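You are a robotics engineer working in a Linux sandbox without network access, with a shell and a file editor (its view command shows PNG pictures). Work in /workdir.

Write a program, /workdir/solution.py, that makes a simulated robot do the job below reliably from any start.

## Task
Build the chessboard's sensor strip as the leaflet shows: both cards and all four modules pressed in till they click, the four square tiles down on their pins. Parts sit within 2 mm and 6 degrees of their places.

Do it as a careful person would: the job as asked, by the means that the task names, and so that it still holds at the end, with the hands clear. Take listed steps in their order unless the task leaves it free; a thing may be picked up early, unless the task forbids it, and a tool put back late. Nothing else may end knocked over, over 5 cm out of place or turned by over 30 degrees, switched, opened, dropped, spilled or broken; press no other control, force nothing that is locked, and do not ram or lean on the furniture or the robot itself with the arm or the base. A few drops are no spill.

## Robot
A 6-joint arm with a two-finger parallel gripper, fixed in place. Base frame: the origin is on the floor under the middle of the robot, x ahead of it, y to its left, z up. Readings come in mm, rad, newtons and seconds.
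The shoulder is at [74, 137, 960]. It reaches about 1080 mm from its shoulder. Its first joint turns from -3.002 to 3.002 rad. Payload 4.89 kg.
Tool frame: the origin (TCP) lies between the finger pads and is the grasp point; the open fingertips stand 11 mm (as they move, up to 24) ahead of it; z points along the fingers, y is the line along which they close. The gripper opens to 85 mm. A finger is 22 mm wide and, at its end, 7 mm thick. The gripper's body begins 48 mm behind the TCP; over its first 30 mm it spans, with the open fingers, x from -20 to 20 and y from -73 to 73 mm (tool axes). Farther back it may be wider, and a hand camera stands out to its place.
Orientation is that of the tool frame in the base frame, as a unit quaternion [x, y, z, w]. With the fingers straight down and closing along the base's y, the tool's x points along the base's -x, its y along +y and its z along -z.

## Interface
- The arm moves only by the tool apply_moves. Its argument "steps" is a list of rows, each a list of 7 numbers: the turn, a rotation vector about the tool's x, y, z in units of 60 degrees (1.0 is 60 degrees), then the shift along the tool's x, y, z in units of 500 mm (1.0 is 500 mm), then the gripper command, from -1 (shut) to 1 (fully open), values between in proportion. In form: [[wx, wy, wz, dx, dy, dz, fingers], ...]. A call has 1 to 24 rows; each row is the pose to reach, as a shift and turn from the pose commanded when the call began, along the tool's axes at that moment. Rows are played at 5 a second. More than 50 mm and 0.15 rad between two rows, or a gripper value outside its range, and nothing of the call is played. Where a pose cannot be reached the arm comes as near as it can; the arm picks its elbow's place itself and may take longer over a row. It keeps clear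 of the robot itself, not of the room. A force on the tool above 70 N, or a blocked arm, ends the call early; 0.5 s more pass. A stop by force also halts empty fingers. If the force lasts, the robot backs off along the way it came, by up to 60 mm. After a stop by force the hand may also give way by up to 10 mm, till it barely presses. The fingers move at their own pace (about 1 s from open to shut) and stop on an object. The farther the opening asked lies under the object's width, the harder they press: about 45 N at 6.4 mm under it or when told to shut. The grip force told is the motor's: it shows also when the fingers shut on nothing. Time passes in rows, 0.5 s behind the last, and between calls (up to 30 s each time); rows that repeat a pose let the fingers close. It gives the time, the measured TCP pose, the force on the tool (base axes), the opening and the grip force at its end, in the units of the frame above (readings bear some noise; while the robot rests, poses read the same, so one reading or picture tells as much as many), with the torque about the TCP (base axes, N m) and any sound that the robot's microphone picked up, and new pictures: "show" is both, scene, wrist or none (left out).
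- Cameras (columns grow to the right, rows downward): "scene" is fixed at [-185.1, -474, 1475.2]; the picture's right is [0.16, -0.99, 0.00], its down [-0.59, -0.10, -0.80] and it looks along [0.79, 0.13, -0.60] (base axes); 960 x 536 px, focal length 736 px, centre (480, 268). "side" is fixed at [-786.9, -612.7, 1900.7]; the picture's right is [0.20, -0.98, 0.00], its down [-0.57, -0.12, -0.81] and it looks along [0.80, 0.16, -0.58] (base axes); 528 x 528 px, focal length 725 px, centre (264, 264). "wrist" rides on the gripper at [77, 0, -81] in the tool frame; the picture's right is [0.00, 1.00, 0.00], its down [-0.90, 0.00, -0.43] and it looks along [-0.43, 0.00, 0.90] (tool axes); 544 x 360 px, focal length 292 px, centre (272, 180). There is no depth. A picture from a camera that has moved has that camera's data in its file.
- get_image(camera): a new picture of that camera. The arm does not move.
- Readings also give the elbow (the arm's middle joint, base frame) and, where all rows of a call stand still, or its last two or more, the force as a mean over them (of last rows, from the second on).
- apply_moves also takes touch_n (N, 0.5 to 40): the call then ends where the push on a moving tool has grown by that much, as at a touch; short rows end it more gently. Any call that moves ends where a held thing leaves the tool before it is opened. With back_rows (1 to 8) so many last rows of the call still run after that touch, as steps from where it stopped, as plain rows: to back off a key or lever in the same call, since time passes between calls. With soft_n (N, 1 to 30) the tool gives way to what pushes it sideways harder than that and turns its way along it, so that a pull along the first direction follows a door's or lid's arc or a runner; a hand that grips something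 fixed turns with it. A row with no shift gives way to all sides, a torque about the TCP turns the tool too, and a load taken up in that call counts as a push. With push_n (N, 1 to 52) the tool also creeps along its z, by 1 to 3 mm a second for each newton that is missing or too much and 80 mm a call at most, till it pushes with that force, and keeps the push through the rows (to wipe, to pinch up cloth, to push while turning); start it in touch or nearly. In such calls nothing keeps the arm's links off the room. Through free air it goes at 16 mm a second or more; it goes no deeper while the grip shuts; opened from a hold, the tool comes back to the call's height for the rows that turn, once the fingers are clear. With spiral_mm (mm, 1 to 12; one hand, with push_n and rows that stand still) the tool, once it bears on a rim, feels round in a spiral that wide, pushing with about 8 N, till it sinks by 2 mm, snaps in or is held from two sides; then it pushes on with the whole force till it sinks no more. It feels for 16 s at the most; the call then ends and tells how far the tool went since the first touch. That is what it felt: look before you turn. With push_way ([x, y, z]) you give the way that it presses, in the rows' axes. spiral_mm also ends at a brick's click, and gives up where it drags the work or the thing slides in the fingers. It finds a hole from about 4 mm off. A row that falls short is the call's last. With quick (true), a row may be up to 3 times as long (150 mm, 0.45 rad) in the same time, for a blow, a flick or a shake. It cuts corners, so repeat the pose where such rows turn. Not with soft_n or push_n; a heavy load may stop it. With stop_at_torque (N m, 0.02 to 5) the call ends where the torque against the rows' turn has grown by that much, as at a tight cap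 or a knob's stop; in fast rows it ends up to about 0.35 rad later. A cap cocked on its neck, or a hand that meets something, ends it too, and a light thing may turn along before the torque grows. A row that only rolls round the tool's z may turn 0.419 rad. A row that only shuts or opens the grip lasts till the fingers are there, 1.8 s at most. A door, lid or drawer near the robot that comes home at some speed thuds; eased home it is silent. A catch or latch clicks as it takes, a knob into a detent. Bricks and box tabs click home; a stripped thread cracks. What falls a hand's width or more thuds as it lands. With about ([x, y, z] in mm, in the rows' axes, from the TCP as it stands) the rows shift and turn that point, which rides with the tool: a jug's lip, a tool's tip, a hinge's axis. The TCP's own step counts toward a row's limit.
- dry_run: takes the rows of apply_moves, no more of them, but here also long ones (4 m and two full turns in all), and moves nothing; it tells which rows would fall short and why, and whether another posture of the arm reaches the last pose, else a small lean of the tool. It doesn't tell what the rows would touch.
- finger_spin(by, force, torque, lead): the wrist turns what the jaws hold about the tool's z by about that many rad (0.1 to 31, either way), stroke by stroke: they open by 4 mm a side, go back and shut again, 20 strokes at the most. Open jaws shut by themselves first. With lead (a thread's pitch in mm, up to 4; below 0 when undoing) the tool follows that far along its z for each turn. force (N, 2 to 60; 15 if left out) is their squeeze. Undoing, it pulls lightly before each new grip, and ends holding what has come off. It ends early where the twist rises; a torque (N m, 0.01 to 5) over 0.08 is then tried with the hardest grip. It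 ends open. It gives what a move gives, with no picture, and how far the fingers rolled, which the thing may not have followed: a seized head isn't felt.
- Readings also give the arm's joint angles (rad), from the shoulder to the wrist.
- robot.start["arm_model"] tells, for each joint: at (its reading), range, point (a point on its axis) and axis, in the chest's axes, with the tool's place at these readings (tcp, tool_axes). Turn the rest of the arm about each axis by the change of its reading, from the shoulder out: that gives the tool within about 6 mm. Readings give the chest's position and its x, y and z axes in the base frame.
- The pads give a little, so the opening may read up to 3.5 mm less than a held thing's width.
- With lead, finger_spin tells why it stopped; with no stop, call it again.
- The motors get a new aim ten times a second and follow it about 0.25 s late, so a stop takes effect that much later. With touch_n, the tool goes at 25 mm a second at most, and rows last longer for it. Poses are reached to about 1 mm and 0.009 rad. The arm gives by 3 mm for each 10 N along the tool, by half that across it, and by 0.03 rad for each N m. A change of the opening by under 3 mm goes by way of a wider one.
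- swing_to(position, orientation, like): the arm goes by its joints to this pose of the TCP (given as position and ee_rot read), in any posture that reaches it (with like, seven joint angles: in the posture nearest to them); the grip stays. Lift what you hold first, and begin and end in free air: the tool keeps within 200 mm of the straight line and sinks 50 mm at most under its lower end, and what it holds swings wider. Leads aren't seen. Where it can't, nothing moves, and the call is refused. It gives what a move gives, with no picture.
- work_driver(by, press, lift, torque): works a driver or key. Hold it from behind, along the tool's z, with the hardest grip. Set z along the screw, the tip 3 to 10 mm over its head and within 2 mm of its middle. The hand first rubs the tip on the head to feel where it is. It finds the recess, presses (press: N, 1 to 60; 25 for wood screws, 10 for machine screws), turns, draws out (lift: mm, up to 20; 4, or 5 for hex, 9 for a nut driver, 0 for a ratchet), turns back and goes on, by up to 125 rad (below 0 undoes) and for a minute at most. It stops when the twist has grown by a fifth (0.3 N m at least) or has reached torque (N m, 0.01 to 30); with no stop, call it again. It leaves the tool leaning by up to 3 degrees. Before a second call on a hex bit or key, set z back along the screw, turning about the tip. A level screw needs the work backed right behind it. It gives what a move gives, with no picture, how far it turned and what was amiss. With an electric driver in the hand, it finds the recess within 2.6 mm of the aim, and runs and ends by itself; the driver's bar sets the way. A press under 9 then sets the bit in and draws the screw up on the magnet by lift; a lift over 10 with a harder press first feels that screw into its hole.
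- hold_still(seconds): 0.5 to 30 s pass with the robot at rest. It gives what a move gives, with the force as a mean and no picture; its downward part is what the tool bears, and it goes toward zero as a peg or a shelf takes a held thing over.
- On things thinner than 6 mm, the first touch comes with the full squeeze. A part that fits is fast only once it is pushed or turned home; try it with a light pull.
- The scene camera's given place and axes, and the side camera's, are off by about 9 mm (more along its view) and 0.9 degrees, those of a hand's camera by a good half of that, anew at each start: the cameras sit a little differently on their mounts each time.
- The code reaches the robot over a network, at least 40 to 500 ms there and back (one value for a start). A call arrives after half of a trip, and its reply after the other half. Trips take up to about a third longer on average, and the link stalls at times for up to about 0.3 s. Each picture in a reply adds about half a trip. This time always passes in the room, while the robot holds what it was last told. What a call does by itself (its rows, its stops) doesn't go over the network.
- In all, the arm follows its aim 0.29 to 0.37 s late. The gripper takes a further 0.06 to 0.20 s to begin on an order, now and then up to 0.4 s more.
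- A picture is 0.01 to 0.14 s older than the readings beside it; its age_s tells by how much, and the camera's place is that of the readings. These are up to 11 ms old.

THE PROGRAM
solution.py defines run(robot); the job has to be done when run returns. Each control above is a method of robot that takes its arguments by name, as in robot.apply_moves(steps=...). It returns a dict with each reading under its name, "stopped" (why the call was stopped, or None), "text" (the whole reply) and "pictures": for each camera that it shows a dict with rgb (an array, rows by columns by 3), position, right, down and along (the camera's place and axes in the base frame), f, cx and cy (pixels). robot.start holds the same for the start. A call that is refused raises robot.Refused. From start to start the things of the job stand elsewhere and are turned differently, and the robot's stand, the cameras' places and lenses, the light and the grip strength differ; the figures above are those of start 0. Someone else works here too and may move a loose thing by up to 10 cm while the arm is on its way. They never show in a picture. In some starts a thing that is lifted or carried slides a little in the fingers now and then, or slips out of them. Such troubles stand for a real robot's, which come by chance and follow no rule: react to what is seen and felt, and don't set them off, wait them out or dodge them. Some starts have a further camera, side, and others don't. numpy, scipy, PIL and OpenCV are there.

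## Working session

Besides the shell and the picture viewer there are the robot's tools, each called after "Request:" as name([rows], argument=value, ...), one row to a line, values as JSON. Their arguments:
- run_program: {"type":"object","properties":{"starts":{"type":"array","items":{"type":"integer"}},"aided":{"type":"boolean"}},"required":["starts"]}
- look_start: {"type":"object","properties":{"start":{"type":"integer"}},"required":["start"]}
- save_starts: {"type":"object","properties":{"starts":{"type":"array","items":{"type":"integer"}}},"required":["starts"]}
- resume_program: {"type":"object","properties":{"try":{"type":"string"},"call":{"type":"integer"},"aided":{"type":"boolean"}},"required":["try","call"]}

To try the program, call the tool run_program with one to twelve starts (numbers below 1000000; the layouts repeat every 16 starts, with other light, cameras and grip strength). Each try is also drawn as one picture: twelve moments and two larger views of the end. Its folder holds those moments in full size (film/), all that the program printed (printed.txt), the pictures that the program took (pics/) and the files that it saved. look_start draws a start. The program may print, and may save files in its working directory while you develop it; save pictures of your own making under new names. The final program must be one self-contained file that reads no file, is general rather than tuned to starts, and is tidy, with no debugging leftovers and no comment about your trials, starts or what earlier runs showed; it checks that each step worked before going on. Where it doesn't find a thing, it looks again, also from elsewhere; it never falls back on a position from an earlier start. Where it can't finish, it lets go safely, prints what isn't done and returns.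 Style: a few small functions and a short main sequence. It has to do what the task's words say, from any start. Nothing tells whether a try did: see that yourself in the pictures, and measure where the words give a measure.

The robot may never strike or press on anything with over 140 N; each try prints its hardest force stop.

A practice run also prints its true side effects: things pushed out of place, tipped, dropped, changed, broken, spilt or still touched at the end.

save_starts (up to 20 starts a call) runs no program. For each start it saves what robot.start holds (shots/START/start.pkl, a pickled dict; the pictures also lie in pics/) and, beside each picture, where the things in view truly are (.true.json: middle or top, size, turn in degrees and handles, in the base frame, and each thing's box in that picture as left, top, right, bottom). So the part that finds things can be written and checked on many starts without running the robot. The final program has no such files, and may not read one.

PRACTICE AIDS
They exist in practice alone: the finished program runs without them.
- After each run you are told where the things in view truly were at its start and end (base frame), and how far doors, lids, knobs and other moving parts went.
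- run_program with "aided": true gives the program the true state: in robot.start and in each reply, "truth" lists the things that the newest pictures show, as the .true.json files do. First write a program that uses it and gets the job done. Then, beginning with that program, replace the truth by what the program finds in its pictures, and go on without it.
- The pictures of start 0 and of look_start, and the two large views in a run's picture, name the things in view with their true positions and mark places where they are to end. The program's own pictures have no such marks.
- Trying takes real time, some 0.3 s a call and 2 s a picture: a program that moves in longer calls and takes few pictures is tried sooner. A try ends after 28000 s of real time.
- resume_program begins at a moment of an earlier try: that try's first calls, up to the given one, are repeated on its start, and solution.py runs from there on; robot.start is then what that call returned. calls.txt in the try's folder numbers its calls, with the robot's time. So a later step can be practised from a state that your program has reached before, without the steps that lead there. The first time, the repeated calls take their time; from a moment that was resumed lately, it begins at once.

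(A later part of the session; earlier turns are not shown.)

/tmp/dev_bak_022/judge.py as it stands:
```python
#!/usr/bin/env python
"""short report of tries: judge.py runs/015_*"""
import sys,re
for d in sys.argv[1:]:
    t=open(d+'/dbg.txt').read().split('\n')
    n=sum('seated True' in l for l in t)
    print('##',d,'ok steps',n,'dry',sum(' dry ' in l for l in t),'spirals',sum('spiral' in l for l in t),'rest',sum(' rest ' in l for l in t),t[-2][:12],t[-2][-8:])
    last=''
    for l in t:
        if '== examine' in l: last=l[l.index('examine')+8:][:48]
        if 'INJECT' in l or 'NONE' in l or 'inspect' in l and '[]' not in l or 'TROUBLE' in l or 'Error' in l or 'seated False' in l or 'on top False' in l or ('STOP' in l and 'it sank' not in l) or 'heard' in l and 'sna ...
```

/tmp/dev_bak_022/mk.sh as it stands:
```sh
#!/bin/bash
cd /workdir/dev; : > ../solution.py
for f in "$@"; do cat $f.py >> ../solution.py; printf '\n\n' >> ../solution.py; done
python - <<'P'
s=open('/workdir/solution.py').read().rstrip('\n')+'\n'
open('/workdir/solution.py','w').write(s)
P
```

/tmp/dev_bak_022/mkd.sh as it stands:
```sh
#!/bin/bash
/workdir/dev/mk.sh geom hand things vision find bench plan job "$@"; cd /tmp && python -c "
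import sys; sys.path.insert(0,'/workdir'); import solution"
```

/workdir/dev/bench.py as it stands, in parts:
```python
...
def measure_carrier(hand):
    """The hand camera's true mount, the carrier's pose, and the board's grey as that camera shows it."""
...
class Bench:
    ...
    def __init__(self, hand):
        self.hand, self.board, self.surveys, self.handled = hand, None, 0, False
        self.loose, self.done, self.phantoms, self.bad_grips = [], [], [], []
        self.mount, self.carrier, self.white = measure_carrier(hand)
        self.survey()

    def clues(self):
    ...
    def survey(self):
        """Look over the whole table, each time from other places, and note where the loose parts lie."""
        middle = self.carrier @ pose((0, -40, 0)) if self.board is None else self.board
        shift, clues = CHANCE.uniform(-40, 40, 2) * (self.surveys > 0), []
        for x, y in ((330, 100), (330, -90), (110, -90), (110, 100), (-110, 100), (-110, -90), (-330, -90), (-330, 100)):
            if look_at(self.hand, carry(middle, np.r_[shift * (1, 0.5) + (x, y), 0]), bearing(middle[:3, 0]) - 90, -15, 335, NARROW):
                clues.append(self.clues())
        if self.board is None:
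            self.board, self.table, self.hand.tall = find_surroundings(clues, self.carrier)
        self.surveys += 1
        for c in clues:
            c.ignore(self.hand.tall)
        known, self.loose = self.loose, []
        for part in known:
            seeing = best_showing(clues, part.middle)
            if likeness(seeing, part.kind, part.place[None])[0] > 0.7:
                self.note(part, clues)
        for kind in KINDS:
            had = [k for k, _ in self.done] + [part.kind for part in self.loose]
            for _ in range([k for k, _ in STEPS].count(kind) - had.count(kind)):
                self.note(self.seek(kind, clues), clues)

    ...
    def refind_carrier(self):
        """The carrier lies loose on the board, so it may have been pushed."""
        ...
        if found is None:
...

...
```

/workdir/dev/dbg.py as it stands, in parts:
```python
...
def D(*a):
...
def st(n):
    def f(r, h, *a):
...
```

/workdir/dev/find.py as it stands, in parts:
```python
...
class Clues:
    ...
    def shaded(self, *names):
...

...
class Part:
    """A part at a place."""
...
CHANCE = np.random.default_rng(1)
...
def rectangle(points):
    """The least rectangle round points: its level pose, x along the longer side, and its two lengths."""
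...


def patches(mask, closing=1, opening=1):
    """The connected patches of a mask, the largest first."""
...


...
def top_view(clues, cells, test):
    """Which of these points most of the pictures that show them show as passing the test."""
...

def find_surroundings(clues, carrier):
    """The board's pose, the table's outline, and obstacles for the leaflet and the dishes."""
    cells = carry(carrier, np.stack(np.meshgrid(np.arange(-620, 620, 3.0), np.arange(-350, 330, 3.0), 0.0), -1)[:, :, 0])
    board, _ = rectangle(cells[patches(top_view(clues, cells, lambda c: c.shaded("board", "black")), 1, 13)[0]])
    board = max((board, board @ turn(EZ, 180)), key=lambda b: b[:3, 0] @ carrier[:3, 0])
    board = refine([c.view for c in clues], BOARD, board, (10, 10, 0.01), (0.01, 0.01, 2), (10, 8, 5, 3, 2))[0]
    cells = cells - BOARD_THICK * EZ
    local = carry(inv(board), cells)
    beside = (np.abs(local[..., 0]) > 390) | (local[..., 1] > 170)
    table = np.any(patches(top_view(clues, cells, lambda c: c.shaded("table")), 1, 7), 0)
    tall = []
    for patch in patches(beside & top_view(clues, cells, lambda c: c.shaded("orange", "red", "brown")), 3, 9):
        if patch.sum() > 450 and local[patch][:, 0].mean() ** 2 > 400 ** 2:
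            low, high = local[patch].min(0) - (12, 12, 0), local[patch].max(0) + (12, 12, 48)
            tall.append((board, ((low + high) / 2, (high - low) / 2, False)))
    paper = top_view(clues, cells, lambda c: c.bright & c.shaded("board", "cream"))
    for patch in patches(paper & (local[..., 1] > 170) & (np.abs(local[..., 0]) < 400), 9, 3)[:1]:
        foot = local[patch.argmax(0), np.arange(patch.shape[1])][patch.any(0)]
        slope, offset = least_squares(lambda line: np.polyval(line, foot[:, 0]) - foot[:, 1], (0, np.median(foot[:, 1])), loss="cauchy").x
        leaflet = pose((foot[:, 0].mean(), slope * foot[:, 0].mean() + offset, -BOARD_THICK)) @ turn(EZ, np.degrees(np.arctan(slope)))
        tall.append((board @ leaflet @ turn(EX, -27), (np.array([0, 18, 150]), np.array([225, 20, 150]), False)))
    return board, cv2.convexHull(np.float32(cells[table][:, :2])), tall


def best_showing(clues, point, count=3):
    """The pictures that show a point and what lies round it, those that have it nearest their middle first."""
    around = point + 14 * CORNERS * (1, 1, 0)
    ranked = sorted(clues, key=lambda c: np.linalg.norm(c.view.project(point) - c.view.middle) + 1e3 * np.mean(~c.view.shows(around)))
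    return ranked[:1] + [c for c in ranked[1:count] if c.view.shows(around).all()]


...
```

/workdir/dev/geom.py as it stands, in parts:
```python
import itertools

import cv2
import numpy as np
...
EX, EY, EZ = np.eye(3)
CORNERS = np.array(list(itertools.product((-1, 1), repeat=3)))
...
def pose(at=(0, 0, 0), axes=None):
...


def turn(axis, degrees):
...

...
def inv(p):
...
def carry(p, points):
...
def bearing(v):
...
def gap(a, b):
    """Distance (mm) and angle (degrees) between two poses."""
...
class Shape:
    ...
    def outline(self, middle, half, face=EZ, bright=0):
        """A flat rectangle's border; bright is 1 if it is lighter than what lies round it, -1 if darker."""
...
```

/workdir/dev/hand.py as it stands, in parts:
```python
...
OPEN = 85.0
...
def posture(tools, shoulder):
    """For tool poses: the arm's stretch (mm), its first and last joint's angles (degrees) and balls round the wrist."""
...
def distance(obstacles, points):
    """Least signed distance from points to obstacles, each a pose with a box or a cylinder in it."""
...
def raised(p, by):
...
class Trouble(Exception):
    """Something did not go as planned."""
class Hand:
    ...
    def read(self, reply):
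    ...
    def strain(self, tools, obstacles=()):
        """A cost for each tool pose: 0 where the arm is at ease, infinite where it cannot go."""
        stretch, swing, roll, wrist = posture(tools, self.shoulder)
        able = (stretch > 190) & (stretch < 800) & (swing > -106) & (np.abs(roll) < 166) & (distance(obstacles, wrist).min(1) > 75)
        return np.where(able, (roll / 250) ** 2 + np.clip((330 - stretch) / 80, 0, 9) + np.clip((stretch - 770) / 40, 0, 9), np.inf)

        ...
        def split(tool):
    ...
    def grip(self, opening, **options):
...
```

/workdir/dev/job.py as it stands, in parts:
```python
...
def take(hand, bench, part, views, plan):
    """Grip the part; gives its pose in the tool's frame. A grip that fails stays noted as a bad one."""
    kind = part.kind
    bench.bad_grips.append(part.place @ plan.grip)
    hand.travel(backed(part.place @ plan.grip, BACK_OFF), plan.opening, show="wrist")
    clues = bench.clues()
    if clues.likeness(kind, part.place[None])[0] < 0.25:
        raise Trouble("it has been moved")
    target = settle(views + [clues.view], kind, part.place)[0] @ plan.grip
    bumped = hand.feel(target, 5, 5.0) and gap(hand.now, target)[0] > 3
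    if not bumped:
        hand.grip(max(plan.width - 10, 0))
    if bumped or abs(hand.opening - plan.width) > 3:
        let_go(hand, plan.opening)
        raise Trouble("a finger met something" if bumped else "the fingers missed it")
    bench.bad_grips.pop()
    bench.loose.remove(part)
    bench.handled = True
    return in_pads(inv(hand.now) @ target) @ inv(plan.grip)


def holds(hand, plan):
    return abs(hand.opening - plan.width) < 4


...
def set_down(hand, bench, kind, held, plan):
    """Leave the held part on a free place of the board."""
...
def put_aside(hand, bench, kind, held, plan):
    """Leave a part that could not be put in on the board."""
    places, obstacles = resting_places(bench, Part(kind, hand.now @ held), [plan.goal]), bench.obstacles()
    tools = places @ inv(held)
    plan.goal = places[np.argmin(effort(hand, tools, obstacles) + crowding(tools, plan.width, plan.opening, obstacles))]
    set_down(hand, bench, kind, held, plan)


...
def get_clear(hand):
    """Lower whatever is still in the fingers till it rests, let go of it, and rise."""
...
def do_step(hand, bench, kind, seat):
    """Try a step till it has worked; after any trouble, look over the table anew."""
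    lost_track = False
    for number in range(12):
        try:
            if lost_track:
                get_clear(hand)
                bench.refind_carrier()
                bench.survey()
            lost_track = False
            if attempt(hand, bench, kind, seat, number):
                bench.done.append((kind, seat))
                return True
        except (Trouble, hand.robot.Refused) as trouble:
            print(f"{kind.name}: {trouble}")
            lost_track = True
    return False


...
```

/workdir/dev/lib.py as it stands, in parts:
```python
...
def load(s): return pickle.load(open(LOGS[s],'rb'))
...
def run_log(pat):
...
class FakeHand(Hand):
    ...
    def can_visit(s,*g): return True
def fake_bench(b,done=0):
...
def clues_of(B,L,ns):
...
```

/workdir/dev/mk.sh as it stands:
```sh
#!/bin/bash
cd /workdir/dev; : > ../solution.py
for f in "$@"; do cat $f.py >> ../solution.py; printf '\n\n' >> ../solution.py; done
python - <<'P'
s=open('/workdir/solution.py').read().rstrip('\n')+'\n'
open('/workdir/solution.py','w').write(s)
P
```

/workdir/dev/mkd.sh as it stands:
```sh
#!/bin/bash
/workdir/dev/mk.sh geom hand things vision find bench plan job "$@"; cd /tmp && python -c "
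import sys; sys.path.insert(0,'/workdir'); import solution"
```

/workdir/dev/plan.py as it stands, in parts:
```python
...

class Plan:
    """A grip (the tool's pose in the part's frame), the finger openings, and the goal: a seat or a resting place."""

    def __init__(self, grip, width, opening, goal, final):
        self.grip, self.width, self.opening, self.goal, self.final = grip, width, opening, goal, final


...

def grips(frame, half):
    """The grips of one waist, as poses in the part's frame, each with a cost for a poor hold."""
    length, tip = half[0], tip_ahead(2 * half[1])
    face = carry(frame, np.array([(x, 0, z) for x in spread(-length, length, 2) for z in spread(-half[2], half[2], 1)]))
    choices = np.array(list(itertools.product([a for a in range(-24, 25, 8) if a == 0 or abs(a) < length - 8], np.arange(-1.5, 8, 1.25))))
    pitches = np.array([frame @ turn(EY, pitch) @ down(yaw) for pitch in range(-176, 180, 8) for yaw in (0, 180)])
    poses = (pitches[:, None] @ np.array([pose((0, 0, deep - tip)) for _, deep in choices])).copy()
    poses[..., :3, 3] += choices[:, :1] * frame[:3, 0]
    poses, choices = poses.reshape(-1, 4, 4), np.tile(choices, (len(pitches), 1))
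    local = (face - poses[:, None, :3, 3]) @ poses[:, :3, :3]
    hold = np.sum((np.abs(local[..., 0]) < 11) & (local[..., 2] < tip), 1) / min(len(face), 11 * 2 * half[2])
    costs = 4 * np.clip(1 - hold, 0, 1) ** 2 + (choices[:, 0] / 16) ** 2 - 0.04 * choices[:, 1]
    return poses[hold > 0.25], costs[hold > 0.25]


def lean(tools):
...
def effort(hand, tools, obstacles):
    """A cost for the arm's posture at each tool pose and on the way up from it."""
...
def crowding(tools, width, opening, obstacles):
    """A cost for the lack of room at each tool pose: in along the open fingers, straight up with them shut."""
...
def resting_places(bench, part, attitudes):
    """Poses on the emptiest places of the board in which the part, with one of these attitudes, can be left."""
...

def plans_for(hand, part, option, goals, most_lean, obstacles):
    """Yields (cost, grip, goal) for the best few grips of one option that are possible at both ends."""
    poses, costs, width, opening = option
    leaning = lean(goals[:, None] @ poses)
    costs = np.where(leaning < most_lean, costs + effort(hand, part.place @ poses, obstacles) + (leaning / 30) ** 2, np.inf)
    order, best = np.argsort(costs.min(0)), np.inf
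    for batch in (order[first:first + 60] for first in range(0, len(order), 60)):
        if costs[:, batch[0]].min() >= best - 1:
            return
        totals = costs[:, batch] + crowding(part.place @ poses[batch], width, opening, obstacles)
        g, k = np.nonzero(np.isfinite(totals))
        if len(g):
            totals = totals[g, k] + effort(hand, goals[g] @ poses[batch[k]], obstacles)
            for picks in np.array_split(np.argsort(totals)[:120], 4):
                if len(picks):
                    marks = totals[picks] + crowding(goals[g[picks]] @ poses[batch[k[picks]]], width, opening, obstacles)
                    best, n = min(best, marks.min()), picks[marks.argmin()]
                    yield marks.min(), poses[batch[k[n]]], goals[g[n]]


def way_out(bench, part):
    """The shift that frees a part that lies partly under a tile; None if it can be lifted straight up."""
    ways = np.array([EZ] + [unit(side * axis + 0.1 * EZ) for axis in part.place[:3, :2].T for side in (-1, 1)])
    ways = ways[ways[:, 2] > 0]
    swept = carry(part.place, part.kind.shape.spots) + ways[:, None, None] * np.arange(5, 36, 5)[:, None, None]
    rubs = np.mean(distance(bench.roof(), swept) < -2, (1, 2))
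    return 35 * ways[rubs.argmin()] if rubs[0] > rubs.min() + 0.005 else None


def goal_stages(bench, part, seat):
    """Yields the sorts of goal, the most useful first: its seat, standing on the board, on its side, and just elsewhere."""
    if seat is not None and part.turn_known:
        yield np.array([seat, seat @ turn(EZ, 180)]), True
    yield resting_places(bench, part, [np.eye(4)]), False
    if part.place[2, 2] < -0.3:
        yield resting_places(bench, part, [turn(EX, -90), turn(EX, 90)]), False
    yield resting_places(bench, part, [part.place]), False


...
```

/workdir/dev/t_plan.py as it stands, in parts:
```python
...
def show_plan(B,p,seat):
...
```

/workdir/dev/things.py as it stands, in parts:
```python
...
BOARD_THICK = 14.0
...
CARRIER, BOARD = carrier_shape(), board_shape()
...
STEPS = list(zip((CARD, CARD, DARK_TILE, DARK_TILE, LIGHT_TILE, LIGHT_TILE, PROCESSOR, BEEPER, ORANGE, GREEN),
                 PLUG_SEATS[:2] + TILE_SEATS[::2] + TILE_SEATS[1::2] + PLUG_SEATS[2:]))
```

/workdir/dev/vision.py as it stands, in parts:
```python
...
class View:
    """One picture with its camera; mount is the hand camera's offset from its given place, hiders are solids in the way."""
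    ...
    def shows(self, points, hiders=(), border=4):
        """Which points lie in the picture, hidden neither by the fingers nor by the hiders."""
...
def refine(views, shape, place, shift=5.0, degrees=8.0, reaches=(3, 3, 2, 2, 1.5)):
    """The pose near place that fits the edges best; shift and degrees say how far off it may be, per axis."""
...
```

```bash
cd /workdir/dev && python - <<'E'
def sub(f,a,b,n=1):
    s=open(f).read(); assert s.count(a)==1,(f,a,s.count(a)); open(f,'w').write(s.replace(a,b))
s=open('plan.py').read()
a=s.index('class Plan:'); b=s.index('def grips(')
s=s[:a]+'''# A waist is a place to hold a part by: a frame in the part whose y the fingers close along, the half sizes in that frame,
# how far the shut fingers' opening may be from its width, and a cost.
Waist = namedtuple("Waist", "frame half slack cost")
# A plan is a grip (the tool's pose in the part's frame), the fingers' openings, and the goal: the seat or a resting place.
Plan = namedtuple("Plan", "grip width slack opening goal final")


def square_waists(kind):
    """The waists between two faces of a part."""
    if kind.round:
        waists = [Waist(pose(kind.middle) @ turn(EZ, spin), (2, *kind.half[1:]), 3.5, 0) for spin in range(0, 180, 30)]
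    else:
        waists = [Waist(pose(kind.middle), kind.half, 3.5, 0), Waist(pose(kind.middle) @ turn(EZ, 90), kind.half[[1, 0, 2]], 3.5, 0.6)]
    if not kind.flat:
        blade = kind.shape.solids[0][1]
        waists.append(Waist(pose(kind.crown / 2 * EZ) @ turn(EX, 90), (blade[0], kind.crown / 2, blade[1]), 3.5, 1))
    return waists


def level_waists(part):
    """The waists level across a part as it lies, whatever its faces: it may turn as the fingers shut."""
    waists = []
    for yaw in range(0, 180, 15):
        frame = inv(part.place) @ pose(part.middle) @ turn(EZ, yaw)
        _, y, z = carry(inv(frame), part.kind.shape.at).T
        width, height = np.ptp(y), min(z[y < y.min() + 1].mean(), z[y > y.max() - 1].mean())
        if width < OPEN - 7:
            waists.append(Waist(frame @ pose((0, y.min() + width / 2, height)), (2, width / 2, 3), width - 6, width / 20))
    return waists


'''+s[b:]
a=s.index('def plans_for('); b=s.index('def way_out(')
s=s[:a]+'''def plans_for(hand, part, poses, costs, width, opening, goals, most_lean, obstacles):
    """Yields (cost, grip, goal) for the best few of these grips that are possible at both ends."""
'''+s[s.index('    leaning = lean(goals'):]
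a=s.index('def goal_stages(')
s=s[:a]+'''def stages(bench, part, seat):
    """Yields waists with goals, the most useful first: its seat, standing on the board, on its side, and just elsewhere."""
    waists = square_waists(part.kind)
    if seat is not None and part.turn_known:
        yield waists, np.array([seat, seat @ turn(EZ, 180)]), True
    yield waists, resting_places(bench, part, [np.eye(4)]), False
    if part.place[2, 2] < -0.3:
        yield waists, resting_places(bench, part, [turn(EX, -90), turn(EX, 90)]), False
    yield waists, resting_places(bench, part, [part.place]), False
    yield level_waists(part), resting_places(bench, part, [part.place]), False


def choose_plan(hand, bench, part, seat, daring):
    """The easiest way to the most useful goal, if there is any; with daring, other grips than the first choice get a turn."""
    obstacles = bench.obstacles(but=part)
    failed = [bad[:3, 1] for bad in bench.bad_grips if gap(bad, part.place)[0] < 45]
    for waists, goals, final in stages(bench, part, seat):
        plans = []
        for waist in waists:
            (poses, costs), width = grips(waist.frame, waist.half), 2 * waist.half[1]
            costs += waist.cost + 2.5 * sum(abs(closing @ (part.place @ waist.frame)[:3, 1]) > 0.95 for closing in failed)
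            for opening in {min(OPEN, width + margin) for margin in (15, 7)}:
                extra = 6 / (opening - width) + CHANCE.uniform(0, 0.5 * daring)
                found = plans_for(hand, part, poses, costs + extra, width, opening, goals, 38 if final else 60, obstacles)
                plans += [(cost, Plan(grip, width, waist.slack, opening, goal, final)) for cost, grip, goal in found]
        for cost, plan in sorted(plans, key=lambda pair: pair[0])[:15]:
            if cost < (7 + 0.5 * daring if final else 20) and hand.can_visit(part.place @ plan.grip, plan.goal @ plan.grip):
                return plan
    return None
'''
open('plan.py','w').write(s)
sub('geom.py','import itertools\n','import itertools\nfrom collections import namedtuple\n')
sub('job.py','''        hand.grip(max(plan.width - 10, 0))
    if bumped or abs(hand.opening - plan.width) > 3:''','''        hand.grip(max(plan.width - plan.slack - 6.5, 0))
    if bumped or not holds(hand, plan):''')
sub('job.py','abs(hand.opening - plan.width) < 4','abs(hand.opening - plan.width) < plan.slack')
sub('job.py','''    plan.goal = places[np.argmin(effort(hand, tools, obstacles) + crowding(tools, plan.width, plan.opening, obstacles))]
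    set_down(hand, bench, kind, held, plan)''','''    costs = effort(hand, tools, obstacles) + crowding(tools, plan.width, plan.opening, obstacles)
    set_down(hand, bench, kind, held, plan._replace(goal=places[costs.argmin()]))''')
E
cat > t_mc2.py <<'E'
from lib import *
from t_plan import show_plan
for f in sorted(glob.glob('/tmp/mc_*.pkl')):
    i,k,P=pickle.load(open(f,'rb')); B=fake_bench(run_log(f'023_start{32+i}')[1],k); p=Part(STEPS[k][0],P); B.loose=[p]; show_plan(B,p,B.carrier@STEPS[k][1])
E
python t_mc2.py; grep -h "took" ../runs/02[1-3]_*/dbg.txt | awk '{print int($4*2)/2}' | sort -n | uniq -c | tr '\n' ';'
```

```text
processor module [147. 173.  -3.] tilt 38 rest 37 w 49 64 lean 0 0 [-0.5  4.6  5.3] 6.4
processor module [378. 147.   8.] tilt 43 rest 43 w 27 42 lean 0 0 [ 1.1 -3.1  7.8] 21.8
sensor card [ 418. -146.   -3.] tilt 43 rest 42 w 30 45 lean 0 0 [ 0.  -5.2  5.7] 10.6
orange terminal block [ 28. 171.  -4.] tilt 113 rest 113 w 29 44 lean 8 8 [ 0.4 -4.7 16.5] 12.5
light square tile [-338.  188.   -9.] tilt 0 NONE 2.6
green terminal block [ 407. -119.   -3.] tilt 50 rest 50 w 30 45 lean 0 0 [-0.1 -5.8  8.4] 16.0
dark square tile [-398.  191.   -9.] tilt 0 NONE 2.0
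sensor card [ 424. -142.   -4.] tilt 38 rest 38 w 23 38 lean 0 0 [-0.  -4.2  6. ] 11.0
     19 15.5;     21 16;     19 19.5;     37 20;      1 20.5;      3 23;     21 23.5;      9 24;      2 34;      1 45.5;      1 46;      1 51.5;     39 52;     57 52.5;      9 53;     11 79.5;     17 80;
```

```bash
cd /workdir/dev && cat > t_mc3.py <<'E'
from lib import *
for f in sorted(glob.glob('/tmp/mc_*.pkl')):
    i,k,P=pickle.load(open(f,'rb'))
    if not STEPS[k][0].flat: continue
    B=fake_bench(run_log(f'023_start{32+i}')[1],k); p=Part(STEPS[k][0],P); obs=B.obstacles(); print(p.middle,bearing(P[:3,0]),bearing(p.middle-B.hand.shoulder))
    for w in square_waists(p.kind)+level_waists(p):
        G,c=grips(w.frame,w.half); T=P@G; st,sw,roll,wr=posture(T,B.hand.shoulder); cr=crowding(T,2*w.half[1],min(85,2*w.half[1]+7),obs); ok=np.isfinite(cr)&(np.abs(roll)<166)&(lean(T)<66)
        wd=distance(obs,wr).min(1); j=np.argmin(np.where(ok,st,1e4))
        print('  w %.0f close %.0f'%(2*w.half[1],bearing((P@w.frame)[:3,1])),'n',ok.sum(),'min stretch %.0f lean %.0f wristroom %.0f'%(st[j],lean(T[j]),wd[j]))
E
python t_mc3.py
```

```text
[1027.42 -301.16  744.84] -127.36640483250372 -17.291707112957557
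  w 53 close -37 n 0 min stretch 1214 lean 176 wristroom 197
  w 53 close 53 n 107 min stretch 804 lean 24 wristroom 143
  w 74 close 90 n 0 min stretch 1187 lean 176 wristroom 198
  w 74 close 105 n 0 min stretch 1189 lean 176 wristroom 197
  w 69 close 120 n 0 min stretch 1192 lean 176 wristroom 197
  w 59 close 135 n 0 min stretch 1196 lean 176 wristroom 198
  w 59 close 150 n 0 min stretch 1199 lean 176 wristroom 196
  w 69 close 165 n 0 min stretch 1202 lean 176 wristroom 192
  w 74 close 180 n 0 min stretch 1205 lean 176 wristroom 189
  w 74 close -165 n 3 min stretch 947 lean 16 wristroom 165
  w 69 close -150 n 32 min stretch 835 lean 24 wristroom 145
  w 59 close -135 n 32 min stretch 818 lean 24 wristroom 142
  w 59 close -120 n 16 min stretch 809 lean 24 wristroom 140
  w 69 close -105 n 10 min stretch 905 lean 0 wristroom 200
[1037.39 -295.54  744.7 ] 11.018969325263535 -16.823989073835904
  w 53 close 101 n 230 min stretch 809 lean 24 wristroom 152
  w 53 close -169 n 142 min stretch 869 lean 24 wristroom 200
  w 62 close 90 n 34 min stretch 817 lean 24 wristroom 145
  w 56 close 105 n 34 min stretch 827 lean 24 wristroom 153
  w 67 close 120 n 34 min stretch 845 lean 24 wristroom 163
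  w 73 close 135 n 34 min stretch 867 lean 24 wristroom 178
  w 74 close 150 n 0 min stretch 1205 lean 176 wristroom 192
  w 71 close 165 n 0 min stretch 1209 lean 176 wristroom 192
  w 62 close 180 n 0 min stretch 1213 lean 176 wristroom 192
  w 56 close -165 n 34 min stretch 863 lean 24 wristroom 200
  w 67 close -150 n 34 min stretch 843 lean 24 wristroom 170
  w 73 close -135 n 34 min stretch 828 lean 24 wristroom 152
  w 74 close -120 n 17 min stretch 819 lean 24 wristroom 141
  w 71 close -105 n 17 min stretch 815 lean 24 wristroom 139
```

```bash
cd /workdir/dev && python - <<'E'
def sub(f,a,b,n=1):
    s=open(f).read(); assert s.count(a)==1,(f,a,s.count(a)); open(f,'w').write(s.replace(a,b))
sub('hand.py','(stretch < 800)','(stretch < 812)')
sub('hand.py','(roll / 250) ** 2 + np.clip((330 - stretch) / 80, 0, 9) + np.clip((stretch - 770) / 40, 0, 9), np.inf)','(roll / 250) ** 2 + np.interp(stretch, (190, 330, 770, 795, 812), (1.8, 0, 0, 0.6, 7)), np.inf)')
E
python t_mc2.py | grep tile; rm /tmp/mc_*.pkl; (OMP_NUM_THREADS=1 python t_mc.py 3 500 > /tmp/o1 2>&1 & OMP_NUM_THREADS=1 python t_mc.py 4 500 > /tmp/o2 2>&1; wait); cat /tmp/o1 /tmp/o2
```

```text
light square tile [-338.  188.   -9.] tilt 0 rest 0 w 53 68 lean 24 24 [-0.  -8.6  6.4] 2.2
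dark square tile [-398.  191.   -9.] tilt 0 rest 0 w 53 68 lean 24 24 [-16.6  -0.    6.4] 2.7
Still running in the background as job /tmp/bash_jobs.1000/2431b12979bc (pid 6209).
```

```bash
sleep 20; cat /tmp/o1 /tmp/o2; ps aux | grep t_mc | head -3
```

```text
{'rest': 31, 'final': 115}
38 dark squar [-416.  174.   -9.] tilt 0 yaw 175 reach 1068 tall 200
{'rest': 27, 'none': 1, 'final': 133}
agent     6349  0.0  0.0   4320  2668 ?        S    00:33   0:00 grep t_mc
```

```bash
cd /workdir/dev && cat > t_board.py <<'E'
from lib import *
for d in sorted(glob.glob('/workdir/runs/02[13]_*')):
    L,b=run_log(d.split('/')[-1]); B=fake_bench(b); end=int([l for l in open(d+'/dbg.txt') if 'survey' in l][0][1:].split()[0]); ns=[n for n,t,r in L if n<=end][-8:]
    V=[View(r,mount=b['mount']) for n,t,r in L if n in ns]
    f=lambda P:refine(V,BOARD,P,0.01,0.01,(2,))[1].mean()
    print(d[-6:],'%.2f off:%.2f flip:%.2f'%(f(b['board']),f(b['board']@pose((12,12,0))),f(b['board']@turn(EZ,180))),'area %.2f'%(cv2.contourArea(b['table'])/1e6),len(b['tall']),end=' | ')
E
python t_board.py
```

```text
start0 0.68 off:0.10 flip:0.49 area 0.62 2 | tart13 0.68 off:0.08 flip:0.51 area 0.62 2 | start2 0.58 off:0.07 flip:0.40 area 0.61 2 | start3 0.75 off:0.08 flip:0.52 area 0.64 2 | start4 0.72 off:0.09 flip:0.50 area 0.61 2 | start7 0.75 off:0.07 flip:0.53 area 0.62 2 | tart32 0.76 off:0.11 flip:0.53 area 0.63 2 | tart33 0.63 off:0.07 flip:0.45 area 0.61 2 | tart34 0.68 off:0.07 flip:0.47 area 0.62 2 | tart35 0.75 off:0.08 flip:0.53 area 0.64 2 | tart36 0.67 off:0.09 flip:0.46 area 0.63 2 | tart37 0.61 off:0.07 flip:0.42 area 0.62 2 | tart38 0.71 off:0.09 flip:0.53 area 0.62 2 | tart39 0.72 off:0.07 flip:0.49 area 0.61 2 | tart40 0.67 off:0.11 flip:0.47 area 0.62 2 | tart41 0.58 off:0.07 flip:0.39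 area 0.62 2 | tart42 0.77 off:0.12 flip:0.54 area 0.64 2 | tart43 0.78 off:0.09 flip:0.54 area 0.62 2 | 
```

```bash
cd /workdir/dev && python - <<'E'
def sub(f,a,b,n=1):
    s=open(f).read(); assert s.count(a)==1,(f,a,s.count(a)); open(f,'w').write(s.replace(a,b))
sub('geom.py','import itertools\n','''"""Builds the chessboard's sensor strip as its leaflet shows.

The hand's camera is calibrated on the carrier, and the parts are found by fitting their shapes to its pictures. In the
leaflet's order each part is then looked at closely, gripped, brought to its seat, pressed home and checked. After any
trouble the table is looked over anew.
"""
import itertools
''')
s=open('find.py').read()
a=s.index('def find_surroundings('); b=s.index('def best_showing(')
s=s[:a]+'''def ground_cells(near):
    """A level grid of points that covers the table round this pose."""
    return carry(near, np.stack(np.meshgrid(np.arange(-620, 620, 3.0), np.arange(-350, 330, 3.0), 0.0), -1)[:, :, 0])


def find_board(clues, carrier):
    """The pose of the grey board that the carrier lies on."""
    cells = ground_cells(carrier)
    for patch in patches(top_view(clues, cells, lambda c: c.shaded("board", "black")), 1, 13)[:1]:
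        board = rectangle(cells[patch])[0]
        board = max((board, board @ turn(EZ, 180)), key=lambda b: b[:3, 0] @ carrier[:3, 0])
        board, shares = refine([c.view for c in clues], BOARD, board, (10, 10, 0.01), (0.01, 0.01, 2), (10, 8, 5, 3, 2))
        if shares.mean() > 0.25:
            return board
    raise Trouble("the board was not found")


def find_table(clues, board):
    """The table's outline."""
    cells = ground_cells(raised(board, -BOARD_THICK))
    table = [cells[patch] for patch in patches(top_view(clues, cells, lambda c: c.shaded("table")), 1, 7)]
    corners = carry(board, BOARD.solids[0][1] * CORNERS)
    return cv2.convexHull(np.float32(np.vstack(table + [corners])[:, :2]))


def find_tall_things(clues, board):
    """Obstacles for the dishes beside the board and for the leaflet that leans behind it."""
    cells = ground_cells(raised(board, -BOARD_THICK) @ pose((0, 45, 0)))
    local, tall = carry(inv(board), cells), []
    beside, behind = np.abs(local[..., 0]) > 390, local[..., 1] > 170
    for patch in patches((beside | behind) & top_view(clues, cells, lambda c: c.shaded("orange", "red", "brown")), 3, 9):
        if patch.sum() > 450 and abs(local[patch][:, 0].mean()) > 400:
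            low, high = local[patch].min(0) - (12, 12, 0), local[patch].max(0) + (12, 12, 48)
            tall.append((board, ((low + high) / 2, (high - low) / 2, False)))
    for patch in patches(behind & ~beside & top_view(clues, cells, lambda c: c.bright & c.shaded("board", "cream")), 9, 3)[:1]:
        x, y, _ = local[patch.argmax(0), np.arange(patch.shape[1])][patch.any(0)].T
        slope, offset = least_squares(lambda line: np.polyval(line, x) - y, (0, np.median(y)), loss="cauchy").x
        foot = pose((x.mean(), slope * x.mean() + offset, -BOARD_THICK)) @ turn(EZ, bearing((1, slope)))
        tall.append((board @ foot @ turn(EX, -27), (np.array([0, 18, 150]), np.array([225, 20, 150]), False)))
    return tall


'''+s[b:]
open('find.py','w').write(s)
sub('bench.py','''        self.mount, self.carrier, self.white = measure_carrier(hand)
        self.survey()
''','''        self.mount, self.carrier, self.white = measure_carrier(hand)
''')
sub('bench.py','''        if self.board is None:
            self.board, self.table, self.hand.tall = find_surroundings(clues, self.carrier)
        self.surveys += 1
''','''        self.surveys += 1
        if self.board is None:
            self.board = find_board(clues, self.carrier)
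            self.table, self.hand.tall = find_table(clues, self.board), find_tall_things(clues, self.board)
''')
sub('job.py','''    lost_track = False
    for number in range(12):
        try:
            if lost_track:
                get_clear(hand)
                bench.refind_carrier()
                bench.survey()
            lost_track = False
''','''    troubled = False
    for number in range(12):
        try:
            if troubled:
                get_clear(hand)
                bench.refind_carrier()
            if troubled or bench.board is None:
                bench.survey()
            troubled = False
''')
sub('job.py','            lost_track = True\n','            troubled = True\n')
E
cat > t_board.py <<'E'
from lib import *
for d in sorted(glob.glob('/workdir/runs/023_*')):
    L,b=run_log(d.split('/')[-1]); B=fake_bench(b); end=int([l for l in open(d+'/dbg.txt') if 'survey' in l][0][1:].split()[0]); ns=[n for n,t,r in L if n<=end][-8:]
    C=clues_of(B,L,ns); bo=find_board(C,b['carrier']); ta=find_table(C,bo); tall=find_tall_things(C,bo)
    print(d[-2:],np.round(gap(bo,b['board']),1),'%.2f'%(cv2.contourArea(ta)/1e6),[(np.round(carry(inv(bo)@p,s[0])).astype(int).tolist(),s[1][:2].round().astype(int).tolist()) for p,s in tall],[np.round(gap(p@pose(s[0]),q@pose(t[0]))).tolist() for (p,s),(q,t) in zip(tall,b['tall'])])
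E
python t_board.py
cat > lvl.py <<'E'
# ======== development only: first move some parts by the level grip
_stages = stages
_seen = set()
def stages(bench, part, seat):
    key = len(bench.done)
    if key not in _seen and seat is not None and (key + int(bench.carrier[0, 3])) % 2 == 0:
        _seen.add(key); ws = [w for w in level_waists(part) if w.half[1] * 2 > 2 * part.kind.half[1] + 4 or part.place[2, 2] < 0.95]
        D('LEVEL', len(ws)); yield ws, resting_places(bench, part, [part.place]), False
    yield from _stages(bench, part, seat)
E
./mkd.sh dbg lvl
```

```text
32 [0. 0.] 0.59 [([533, 165, 10], [98, 116]), ([-79, 332, 111], [225, 20])] [[1.0, 0.0], [1.0, 0.0]]
33 [0. 0.] 0.60 [([534, 169, 10], [98, 111]), ([14, 340, 111], [225, 20])] [[1.0, 0.0], [0.0, 0.0]]
34 [0. 0.] 0.60 [([528, 165, 10], [104, 113]), ([52, 321, 111], [225, 20])] [[0.0, 0.0], [0.0, 0.0]]
35 [0. 0.] 0.60 [([533, 171, 10], [98, 116]), ([-29, 337, 111], [225, 20])] [[0.0, 0.0], [0.0, 0.0]]
36 [0. 0.] 0.60 [([531, 163, 10], [101, 114]), ([-60, 319, 111], [225, 20])] [[1.0, 0.0], [0.0, 0.0]]
37 [0. 0.] 0.59 [([532, 163, 10], [99, 114]), ([-58, 333, 111], [225, 20])] [[1.0, 0.0], [0.0, 0.0]]
38 [0. 0.] 0.59 [([532, 169, 10], [99, 114]), ([-73, 341, 111], [225, 20])] [[0.0, 0.0], [1.0, 1.0]]
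39 [0. 0.] 0.59 [([526, 164, 10], [105, 116]), ([74, 313, 111], [225, 20])] [[1.0, 0.0], [0.0, 0.0]]
40 [0. 0.] 0.59 [([526, 168, 10], [105, 113]), ([-32, 321, 111], [225, 20])] [[2.0, 0.0], [1.0, 1.0]]
41 [0. 0.] 0.59 [([527, 165, 10], [104, 116]), ([-8, 310, 111], [225, 20])] [[2.0, 0.0], [0.0, 0.0]]
42 [0. 0.] 0.60 [([534, 171, 10], [98, 113]), ([-70, 331, 111], [225, 20])] [[0.0, 0.0], [0.0, 0.0]]
43 [0. 0.] 0.60 [([533, 163, 10], [98, 114]), ([8, 343, 111], [225, 20])] [[0.0, 0.0], [0.0, 0.0]]
```

```bash
cd /workdir/dev && sed -i 's/np.arange(-350, 330, 3.0)/np.arange(-306, 375, 3.0)/; s/ground_cells(raised(board, -BOARD_THICK) @ pose((0, 45, 0)))/ground_cells(raised(board, -BOARD_THICK))/' find.py && python t_board.py | cut -c1-150 | head -4 && ./mkd.sh dbg lvl
```

```text
32 [0. 0.] 0.63 [([533, 164, 10], [98, 116]), ([-78, 332, 111], [225, 20])] [[1.0, 0.0], [0.0, 0.0]]
33 [0. 0.] 0.61 [([534, 168, 10], [98, 111]), ([15, 340, 111], [225, 20])] [[2.0, 0.0], [1.0, 0.0]]
34 [0. 0.] 0.61 [([528, 165, 10], [104, 114]), ([52, 321, 111], [225, 20])] [[0.0, 0.0], [0.0, 0.0]]
35 [0. 0.] 0.64 [([533, 170, 10], [98, 116]), ([-28, 338, 111], [225, 20])] [[1.0, 0.0], [1.0, 1.0]]
```

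Request:
run_program(starts=[44,45,46,47,50,57], aided=true)

```text
start 44: the program ran to its end; ended at 842 s after 317 calls; force stops 0; side effects: none; picture: runs/025_start44/film.png
truly, at the start (base frame, mm): dark square tile middle [774.0, -57.0, 759.0], turned 38.0 degrees; light square tile middle [902.0, 18.0, 745.0], turned -154.0 degrees; dark square tile middle [640.0, -110.0, 759.0], turned -71.0 degrees; light square tile middle [971.0, -63.0, 745.0], turned 59.0 degrees; sensor card middle [391.0, -530.0, 764.0], turned 39.0 degrees; sensor card middle [542.0, -660.0, 750.0], turned -25.0 degrees; processor module middle [573.0, -255.0, 763.0], turned 51.0 degrees; beeper middle [363.0, -318.0, 749.0], turned -91.0 degrees; orange terminal block middle [489.0, -237.0, 764.0], turned -51.0 degrees; green terminal block middle [725.0, -127.0, 764.0], turned 84.0 degrees
truly, at the end (base frame, mm): dark square tile middle [681.0, -303.0, 798.0], turned -135.0 degrees; light square tile middle [720.0, -265.0, 798.0], turned -135.0 degrees; dark square tile middle [757.0, -227.0, 798.0], turned 45.0 degrees; light square tile middle [644.0, -341.0, 798.0], turned 45.0 degrees; sensor card middle [739.0, -246.0, 781.0], turned -135.0 degrees; sensor card middle [662.0, -322.0, 781.0], turned 45.0 degrees; processor module middle [603.0, -413.0, 781.0], turned 45.0 degrees; beeper middle [563.0, -453.0, 781.0], turned -135.0 degrees; orange terminal block middle [569.0, -376.0, 782.0], turned 45.0 degrees; green terminal block middle [529.0, -416.0, 782.0], turned 45.0 degrees; strip carrier middle [652.0, -333.0, 778.0], turned -135.0 degrees; sensor kit board middle [620.0, -301.0, 750.0], turned -135.0 degrees; sensor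 strip leaflet middle [931.0, -468.0, 873.0], turned -128.0 degrees
orange terminal block: it has been moved
the sensor strip is built

start 45: the program ran to its end; ended at 1262 s after 475 calls; force stops 0; side effects: none; picture: runs/025_start45/film.png
truly, at the start (base frame, mm): dark square tile middle [907.0, -146.0, 759.0], turned 66.0 degrees; light square tile middle [616.0, -73.0, 755.0], turned 135.0 degrees; dark square tile middle [791.0, -146.0, 759.0], turned 53.0 degrees; light square tile middle [532.0, -250.0, 759.0], turned 180.0 degrees; sensor card middle [282.0, -374.0, 749.0], turned -154.0 degrees; sensor card middle [211.0, -454.0, 750.0], turned -143.0 degrees; processor module middle [585.0, -590.0, 749.0], turned -59.0 degrees; beeper middle [430.0, -700.0, 763.0], turned -161.0 degrees; orange terminal block middle [379.0, -443.0, 764.0], turned -74.0 degrees; green terminal block middle [571.0, -155.0, 764.0], turned -64.0 degrees
truly, at the end (base frame, mm): dark square tile middle [647.0, -339.0, 798.0], turned 45.0 degrees; light square tile middle [608.0, -377.0, 798.0], turned 45.0 degrees; dark square tile middle [722.0, -262.0, 798.0], turned 45.0 degrees; light square tile middle [685.0, -301.0, 798.0], turned -135.0 degrees; sensor card middle [703.0, -281.0, 781.0], turned 45.0 degrees; sensor card middle [627.0, -358.0, 781.0], turned 45.0 degrees; processor module middle [567.0, -449.0, 781.0], turned -135.0 degrees; beeper middle [528.0, -488.0, 781.0], turned -134.0 degrees; orange terminal block middle [534.0, -412.0, 782.0], turned -135.0 degrees; green terminal block middle [494.0, -452.0, 782.0], turned -135.0 degrees; strip carrier middle [617.0, -368.0, 778.0], turned -135.0 degrees; sensor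 kit board middle [585.0, -336.0, 750.0], turned -135.0 degrees; sensor strip leaflet middle [836.0, -540.0, 873.0], turned -136.0 degrees
sensor card: the arm fell short
sensor card: the arm fell short
sensor card: the arm fell short
sensor card: the arm fell short
light square tile: stopped in row 8: the held thing left the tool
light square tile: stopped in row 7: the held thing left the tool
the sensor strip is built

start 46: the program ran to its end; ended at 785 s after 299 calls; force stops 0; side effects: none; picture: runs/025_start46/film.png
truly, at the start (base frame, mm): dark square tile middle [818.0, -57.0, 745.0], turned -124.0 degrees; light square tile middle [684.0, -122.0, 759.0], turned 89.0 degrees; dark square tile middle [388.0, -301.0, 759.0], turned 137.0 degrees; light square tile middle [470.0, -202.0, 759.0], turned 178.0 degrees; sensor card middle [618.0, -483.0, 749.0], turned 40.0 degrees; sensor card middle [406.0, -709.0, 750.0], turned 30.0 degrees; processor module middle [506.0, -549.0, 763.0], turned 73.0 degrees; beeper middle [418.0, -544.0, 763.0], turned 30.0 degrees; orange terminal block middle [203.0, -469.0, 764.0], turned -157.0 degrees; green terminal block middle [325.0, -362.0, 764.0], turned -83.0 degrees; strip carrier middle [546.0, -368.0, 778.0], turned -135.0 degrees; sensor kit board middle [514.0, -336.0, 750.0], turned -135.0 degrees; sensor strip leaflet middle [823.0, -479.0, 873.0], turned -136.0 degrees
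truly, at the end (base frame, mm): dark square tile middle [652.0, -263.0, 798.0], turned -135.0 degrees; light square tile middle [615.0, -300.0, 798.0], turned -135.0 degrees; dark square tile middle [576.0, -338.0, 798.0], turned -135.0 degrees; light square tile middle [538.0, -377.0, 798.0], turned 45.0 degrees; sensor card middle [633.0, -281.0, 781.0], turned 45.0 degrees; sensor card middle [556.0, -358.0, 781.0], turned 45.0 degrees; processor module middle [497.0, -448.0, 781.0], turned 45.0 degrees; beeper middle [457.0, -488.0, 781.0], turned 45.0 degrees; orange terminal block middle [463.0, -412.0, 782.0], turned -135.0 degrees; green terminal block middle [423.0, -451.0, 782.0], turned -135.0 degrees; strip carrier middle [546.0, -368.0, 778.0], turned -135.0 degrees; sensor kit board middle [514.0, -336.0, 750.0], turned -135.0 degrees; sensor strip leaflet middle [823.0, -479.0, 873.0], turned -136.0 degrees
sensor card: it is not where it was seen
the sensor strip is built

start 47: the program ran to its end; ended at 763 s after 276 calls; force stops 0; side effects: none; picture: runs/025_start47/film.png
truly, at the start (base frame, mm): dark square tile middle [954.0, -135.0, 754.0], turned 128.0 degrees; light square tile middle [622.0, -28.0, 759.0], turned 41.0 degrees; dark square tile middle [749.0, -69.0, 759.0], turned 170.0 degrees; light square tile middle [551.0, -199.0, 759.0], turned -42.0 degrees; sensor card middle [676.0, -417.0, 750.0], turned 36.0 degrees; sensor card middle [412.0, -342.0, 764.0], turned 132.0 degrees; processor module middle [561.0, -478.0, 763.0], turned -94.0 degrees; beeper middle [295.0, -492.0, 763.0], turned 47.0 degrees; orange terminal block middle [439.0, -221.0, 764.0], turned -126.0 degrees; green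 terminal block middle [555.0, -576.0, 750.0], turned 149.0 degrees
truly, at the end (base frame, mm): dark square tile middle [646.0, -268.0, 798.0], turned -135.0 degrees; light square tile middle [608.0, -307.0, 798.0], turned -135.0 degrees; dark square tile middle [722.0, -192.0, 798.0], turned -135.0 degrees; light square tile middle [685.0, -230.0, 798.0], turned 45.0 degrees; sensor card middle [703.0, -211.0, 781.0], turned 45.0 degrees; sensor card middle [626.0, -288.0, 781.0], turned -135.0 degrees; processor module middle [567.0, -378.0, 781.0], turned -135.0 degrees; beeper middle [527.0, -418.0, 781.0], turned 45.0 degrees; orange terminal block middle [533.0, -341.0, 782.0], turned -136.0 degrees; green terminal block middle [493.0, -381.0, 782.0], turned 45.0 degrees; strip carrier middle [616.0, -298.0, 778.0], turned -135.0 degrees; sensor kit board middle [585.0, -266.0, 750.0], turned -135.0 degrees; sensor strip leaflet middle [831.0, -503.0, 873.0], turned -131.0 degrees
the sensor strip is built

start 50: the program ran to its end; ended at 923 s after 301 calls; force stops 0; side effects: none; picture: runs/025_start50/film.png
truly, at the start (base frame, mm): dark square tile middle [520.0, -189.0, 759.0], turned -46.0 degrees; light square tile middle [546.0, -37.0, 759.0], turned -16.0 degrees; dark square tile middle [728.0, -146.0, 759.0], turned -154.0 degrees; light square tile middle [793.0, -32.0, 759.0], turned -153.0 degrees; sensor card middle [156.0, -372.0, 751.0], turned -159.0 degrees; sensor card middle [216.0, -317.0, 749.0], turned 42.0 degrees; processor module middle [313.0, -378.0, 763.0], turned -54.0 degrees; beeper middle [393.0, -255.0, 763.0], turned -89.0 degrees; orange terminal block middle [212.0, -458.0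, 764.0], turned -66.0 degrees; green terminal block middle [345.0, -161.0, 748.0], turned 158.0 degrees; yellow duster middle [252.0, -748.0, 756.0]; wash dish middle [256.0, -750.0, 753.0], turned -135.0 degrees
truly, at the end (base frame, mm): dark square tile middle [576.0, -268.0, 798.0], turned 45.0 degrees; light square tile middle [538.0, -306.0, 798.0], turned -135.0 degrees; dark square tile middle [652.0, -192.0, 798.0], turned -135.0 degrees; light square tile middle [614.0, -230.0, 798.0], turned -135.0 degrees; sensor card middle [556.0, -287.0, 781.0], turned 45.0 degrees; sensor card middle [633.0, -211.0, 781.0], turned 45.0 degrees; processor module middle [497.0, -377.0, 781.0], turned -135.0 degrees; beeper middle [457.0, -417.0, 781.0], turned -134.0 degrees; orange terminal block middle [463.0, -341.0, 782.0], turned -135.0 degrees; green terminal block middle [423.0, -380.0, 782.0], turned -135.0 degrees; strip carrier middle [546.0, -297.0, 778.0], turned -135.0 degrees; sensor kit board middle [514.0, -265.0, 750.0], turned -135.0 degrees; sensor strip leaflet middle [689.0, -554.0, 873.0], turned -136.0 degrees
the sensor strip is built

start 57: the program ran to its end; ended at 897 s after 361 calls; force stops 0; side effects: none; picture: runs/025_start57/film.png
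truly, at the start (base frame, mm): dark square tile middle [640.0, -440.0, 756.0], turned 162.0 degrees; light square tile middle [696.0, -228.0, 759.0], turned 54.0 degrees; dark square tile middle [523.0, -180.0, 759.0], turned 81.0 degrees; light square tile middle [634.0, -92.0, 759.0], turned 139.0 degrees; sensor card middle [377.0, -332.0, 764.0], turned 98.0 degrees; sensor card middle [235.0, -409.0, 764.0], turned -72.0 degrees; processor module middle [250.0, -525.0, 763.0], turned 26.0 degrees; beeper middle [163.0, -447.0, 749.0], turned 167.0 degrees; orange terminal block middle [133.0, -584.0, 750.0], turned -159.0 degrees; green terminal block middle [494.0, -306.0, 764.0], turned -125.0 degrees; strip carrier middle [511.0, -403.0, 778.0], turned -135.0 degrees; sensor kit board middle [479.0, -371.0, 750.0], turned -135.0 degrees
truly, at the end (base frame, mm): dark square tile middle [540.0, -375.0, 798.0], turned 45.0 degrees; light square tile middle [578.0, -336.0, 798.0], turned -135.0 degrees; dark square tile middle [616.0, -298.0, 798.0], turned 45.0 degrees; light square tile middle [501.0, -412.0, 798.0], turned 45.0 degrees; sensor card middle [597.0, -317.0, 781.0], turned -135.0 degrees; sensor card middle [521.0, -393.0, 781.0], turned -135.0 degrees; processor module middle [461.0, -484.0, 781.0], turned 45.0 degrees; beeper middle [422.0, -524.0, 781.0], turned -134.0 degrees; orange terminal block middle [427.0, -447.0, 782.0], turned -135.0 degrees; green terminal block middle [388.0, -487.0, 782.0], turned -135.0 degrees; strip carrier middle [511.0, -403.0, 778.0], turned -135.0 degrees; sensor kit board middle [479.0, -371.0, 750.0], turned -135.0 degrees; sensor strip leaflet middle [730.0, -571.0, 873.0], turned -136.0 degrees
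dark square tile: stopped in row 3: the held thing left the tool
beeper: stopped in row 14: the held thing left the tool
beeper: it is not where it was seen
the sensor strip is built
```

```bash
cd /workdir && python dev/judge.py runs/025_* | cut -c1-150 | grep -v TROUBLE; sed -n 3,32p runs/025_start45/dbg.txt | grep -v "carrier True\|refound" | cut -c1-130
```

```text
## runs/025_start44 ok steps 10 dry 0 spirals 0 rest 6 [317 842] sa  cpu 250
   [215 594]   blade 122 0.99 [19, 31, 31] | 
## runs/025_start45 ok steps 10 dry 0 spirals 1 rest 11 [475 1262] s  cpu 342
   [291 798]   STOP stopped in row 8: the held thing left the tool; the commanded pose is now the measured one | light square tile 2.5 [-221. -118.
   [319 856]   STOP stopped in row 7: the held thing left the tool; the commanded pose is now the measured one | light square tile 2.41 [-222. -117
   [412 1106]   blade 94 2.01 [20, 20, 20] | 
## runs/025_start46 ok steps 10 dry 0 spirals 2 rest 4 [299 785] sa  cpu 238
   [225 600]   blade 106 2.09 [19, 19, 18] | 
## runs/025_start47 ok steps 10 dry 0 spirals 1 rest 4 [276 763] sa  cpu 211
   [200 556]   blade 112 1.96 [17, 19, 18] | 
## runs/025_start50 ok steps 10 dry 0 spirals 0 rest 5 [301 922] sa  cpu 228
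   [32 85]   plan NONE 6.7 | sensor card 1.7 [ 247. -175.   -4.
   [227 713]   blade 150 1.65 [19, 19, 34] | 
## runs/025_start57 ok steps 10 dry 0 spirals 0 rest 4 [361 897] sa  cpu 247
   [108 282]   STOP stopped in row 3: the held thing left the tool; the commanded pose is now the measured one | dark square tile 1.85 [-65. 163.  
   [207 519]   blade 92 0.45 [28, 28, 29] | 
   [227 576]   blade 78 2.43 [17, 17, 16] | 
   [232 595]   STOP stopped in row 14: the held thing left the tool; the commanded pose is now the measured on | beeper 2.2 [ 21. -79.  12.] tilt 0
   [285 704]   blade 140 1.92 [17, 17, 17] | 
[30 82] == examine sensor card 1.9 [ 241. -188.   -4.] tilt 30 ERR [ 0.2 -0.5 -0.2 -0.1 -3.8] 34
[30 82] LEVEL 8
[31 82]   plan 8.0 rest w 28 43 lean 8 8 tip [0.3 1.6 8.7]
[33 100]     feel False  [0.1, 0.2, -0.5]
[34 102]   took 22.8 [-0.3  0.   0.  -0.  -0.1 -0. ]
[35 107]   in hand [0. 0. 0.] 0.0 ERR [-0.7  0.5 -1.1 -4.4  1.2] 29
[37 112]     feel True  [-0.4, -0.1, 1.2]
[43 128] == examine sensor card 1.45 [ 348. -183.   -4.] tilt 86 ERR [-0.1 -0.4 -0.1 -0.4 -3.6] 90
[44 128]   plan 1.7 rest w 80 85 lean 38 48 tip [-0.  -0.7 10.7]
[45 134] TROUBLE the arm fell short
[64 165] survey 18.7 2 lig:2.4(-207,-164,1) lig:2.3(-22,-98,5) dar:2.4(-362,92,4) dar:2.1(-279,10,4) pro:1.7(180,179,-1) gre:1.6(-
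[68 191] == examine sensor card 2.18 [-179.  -77.   10.] tilt 32 ERR [ 0.1 -0.8 -0.3  0.1 -2.5] 34
[69 191]   plan 2.0 final w 80 85 lean 24 8 tip [ 0.  -0.5  7.9]
[72 206]     feel False  [0.6, 0.1, 0.0]
[73 208]   took 80.0 [0.9 0.  0.  0.  0.1 0. ]
[74 212]   in hand [0. 0. 0.] 0.0 ERR [-0.1 -0.3  0.3  0.1 -2.8] 3
[76 216]     feel True [-0.1 -0.3  7.9  0.1  0.1  0.2] [0.5, -0.5, 0.3]
[77 216]   heard snap
[78 220]     press 16 [ 0.3 -0.5  0.9  0.1 -0.5  0.2] [-3.0, 4.5, 6.4]
[80 225]   seated True [ 98. 113. -19. -27.] ERR [ 0.3 -0.6 -0.1 -0.1 -2. ] 2
[83 234]     feel True [-0.7 -0.4  0.9  0.   0.1  0.1] [-0.5, 0.7, 0.1]
[85 238]     press 20 [-0.6 -0.4  0.6 -0.   0.3  0.2] [-0.2, 2.1, 6.9]
[86 239]   on top True sensor card 1
[91 253] == examine sensor card 1.39 [ 348. -183.   -4.] tilt 87 ERR [-0.3 -0.2  0.1 -1.  -2.5] 90
[92 253]   plan 1.6 rest w 80 85 lean 39 48 tip [-0.  -0.7 10.7]
[94 265] TROUBLE the arm fell short
```

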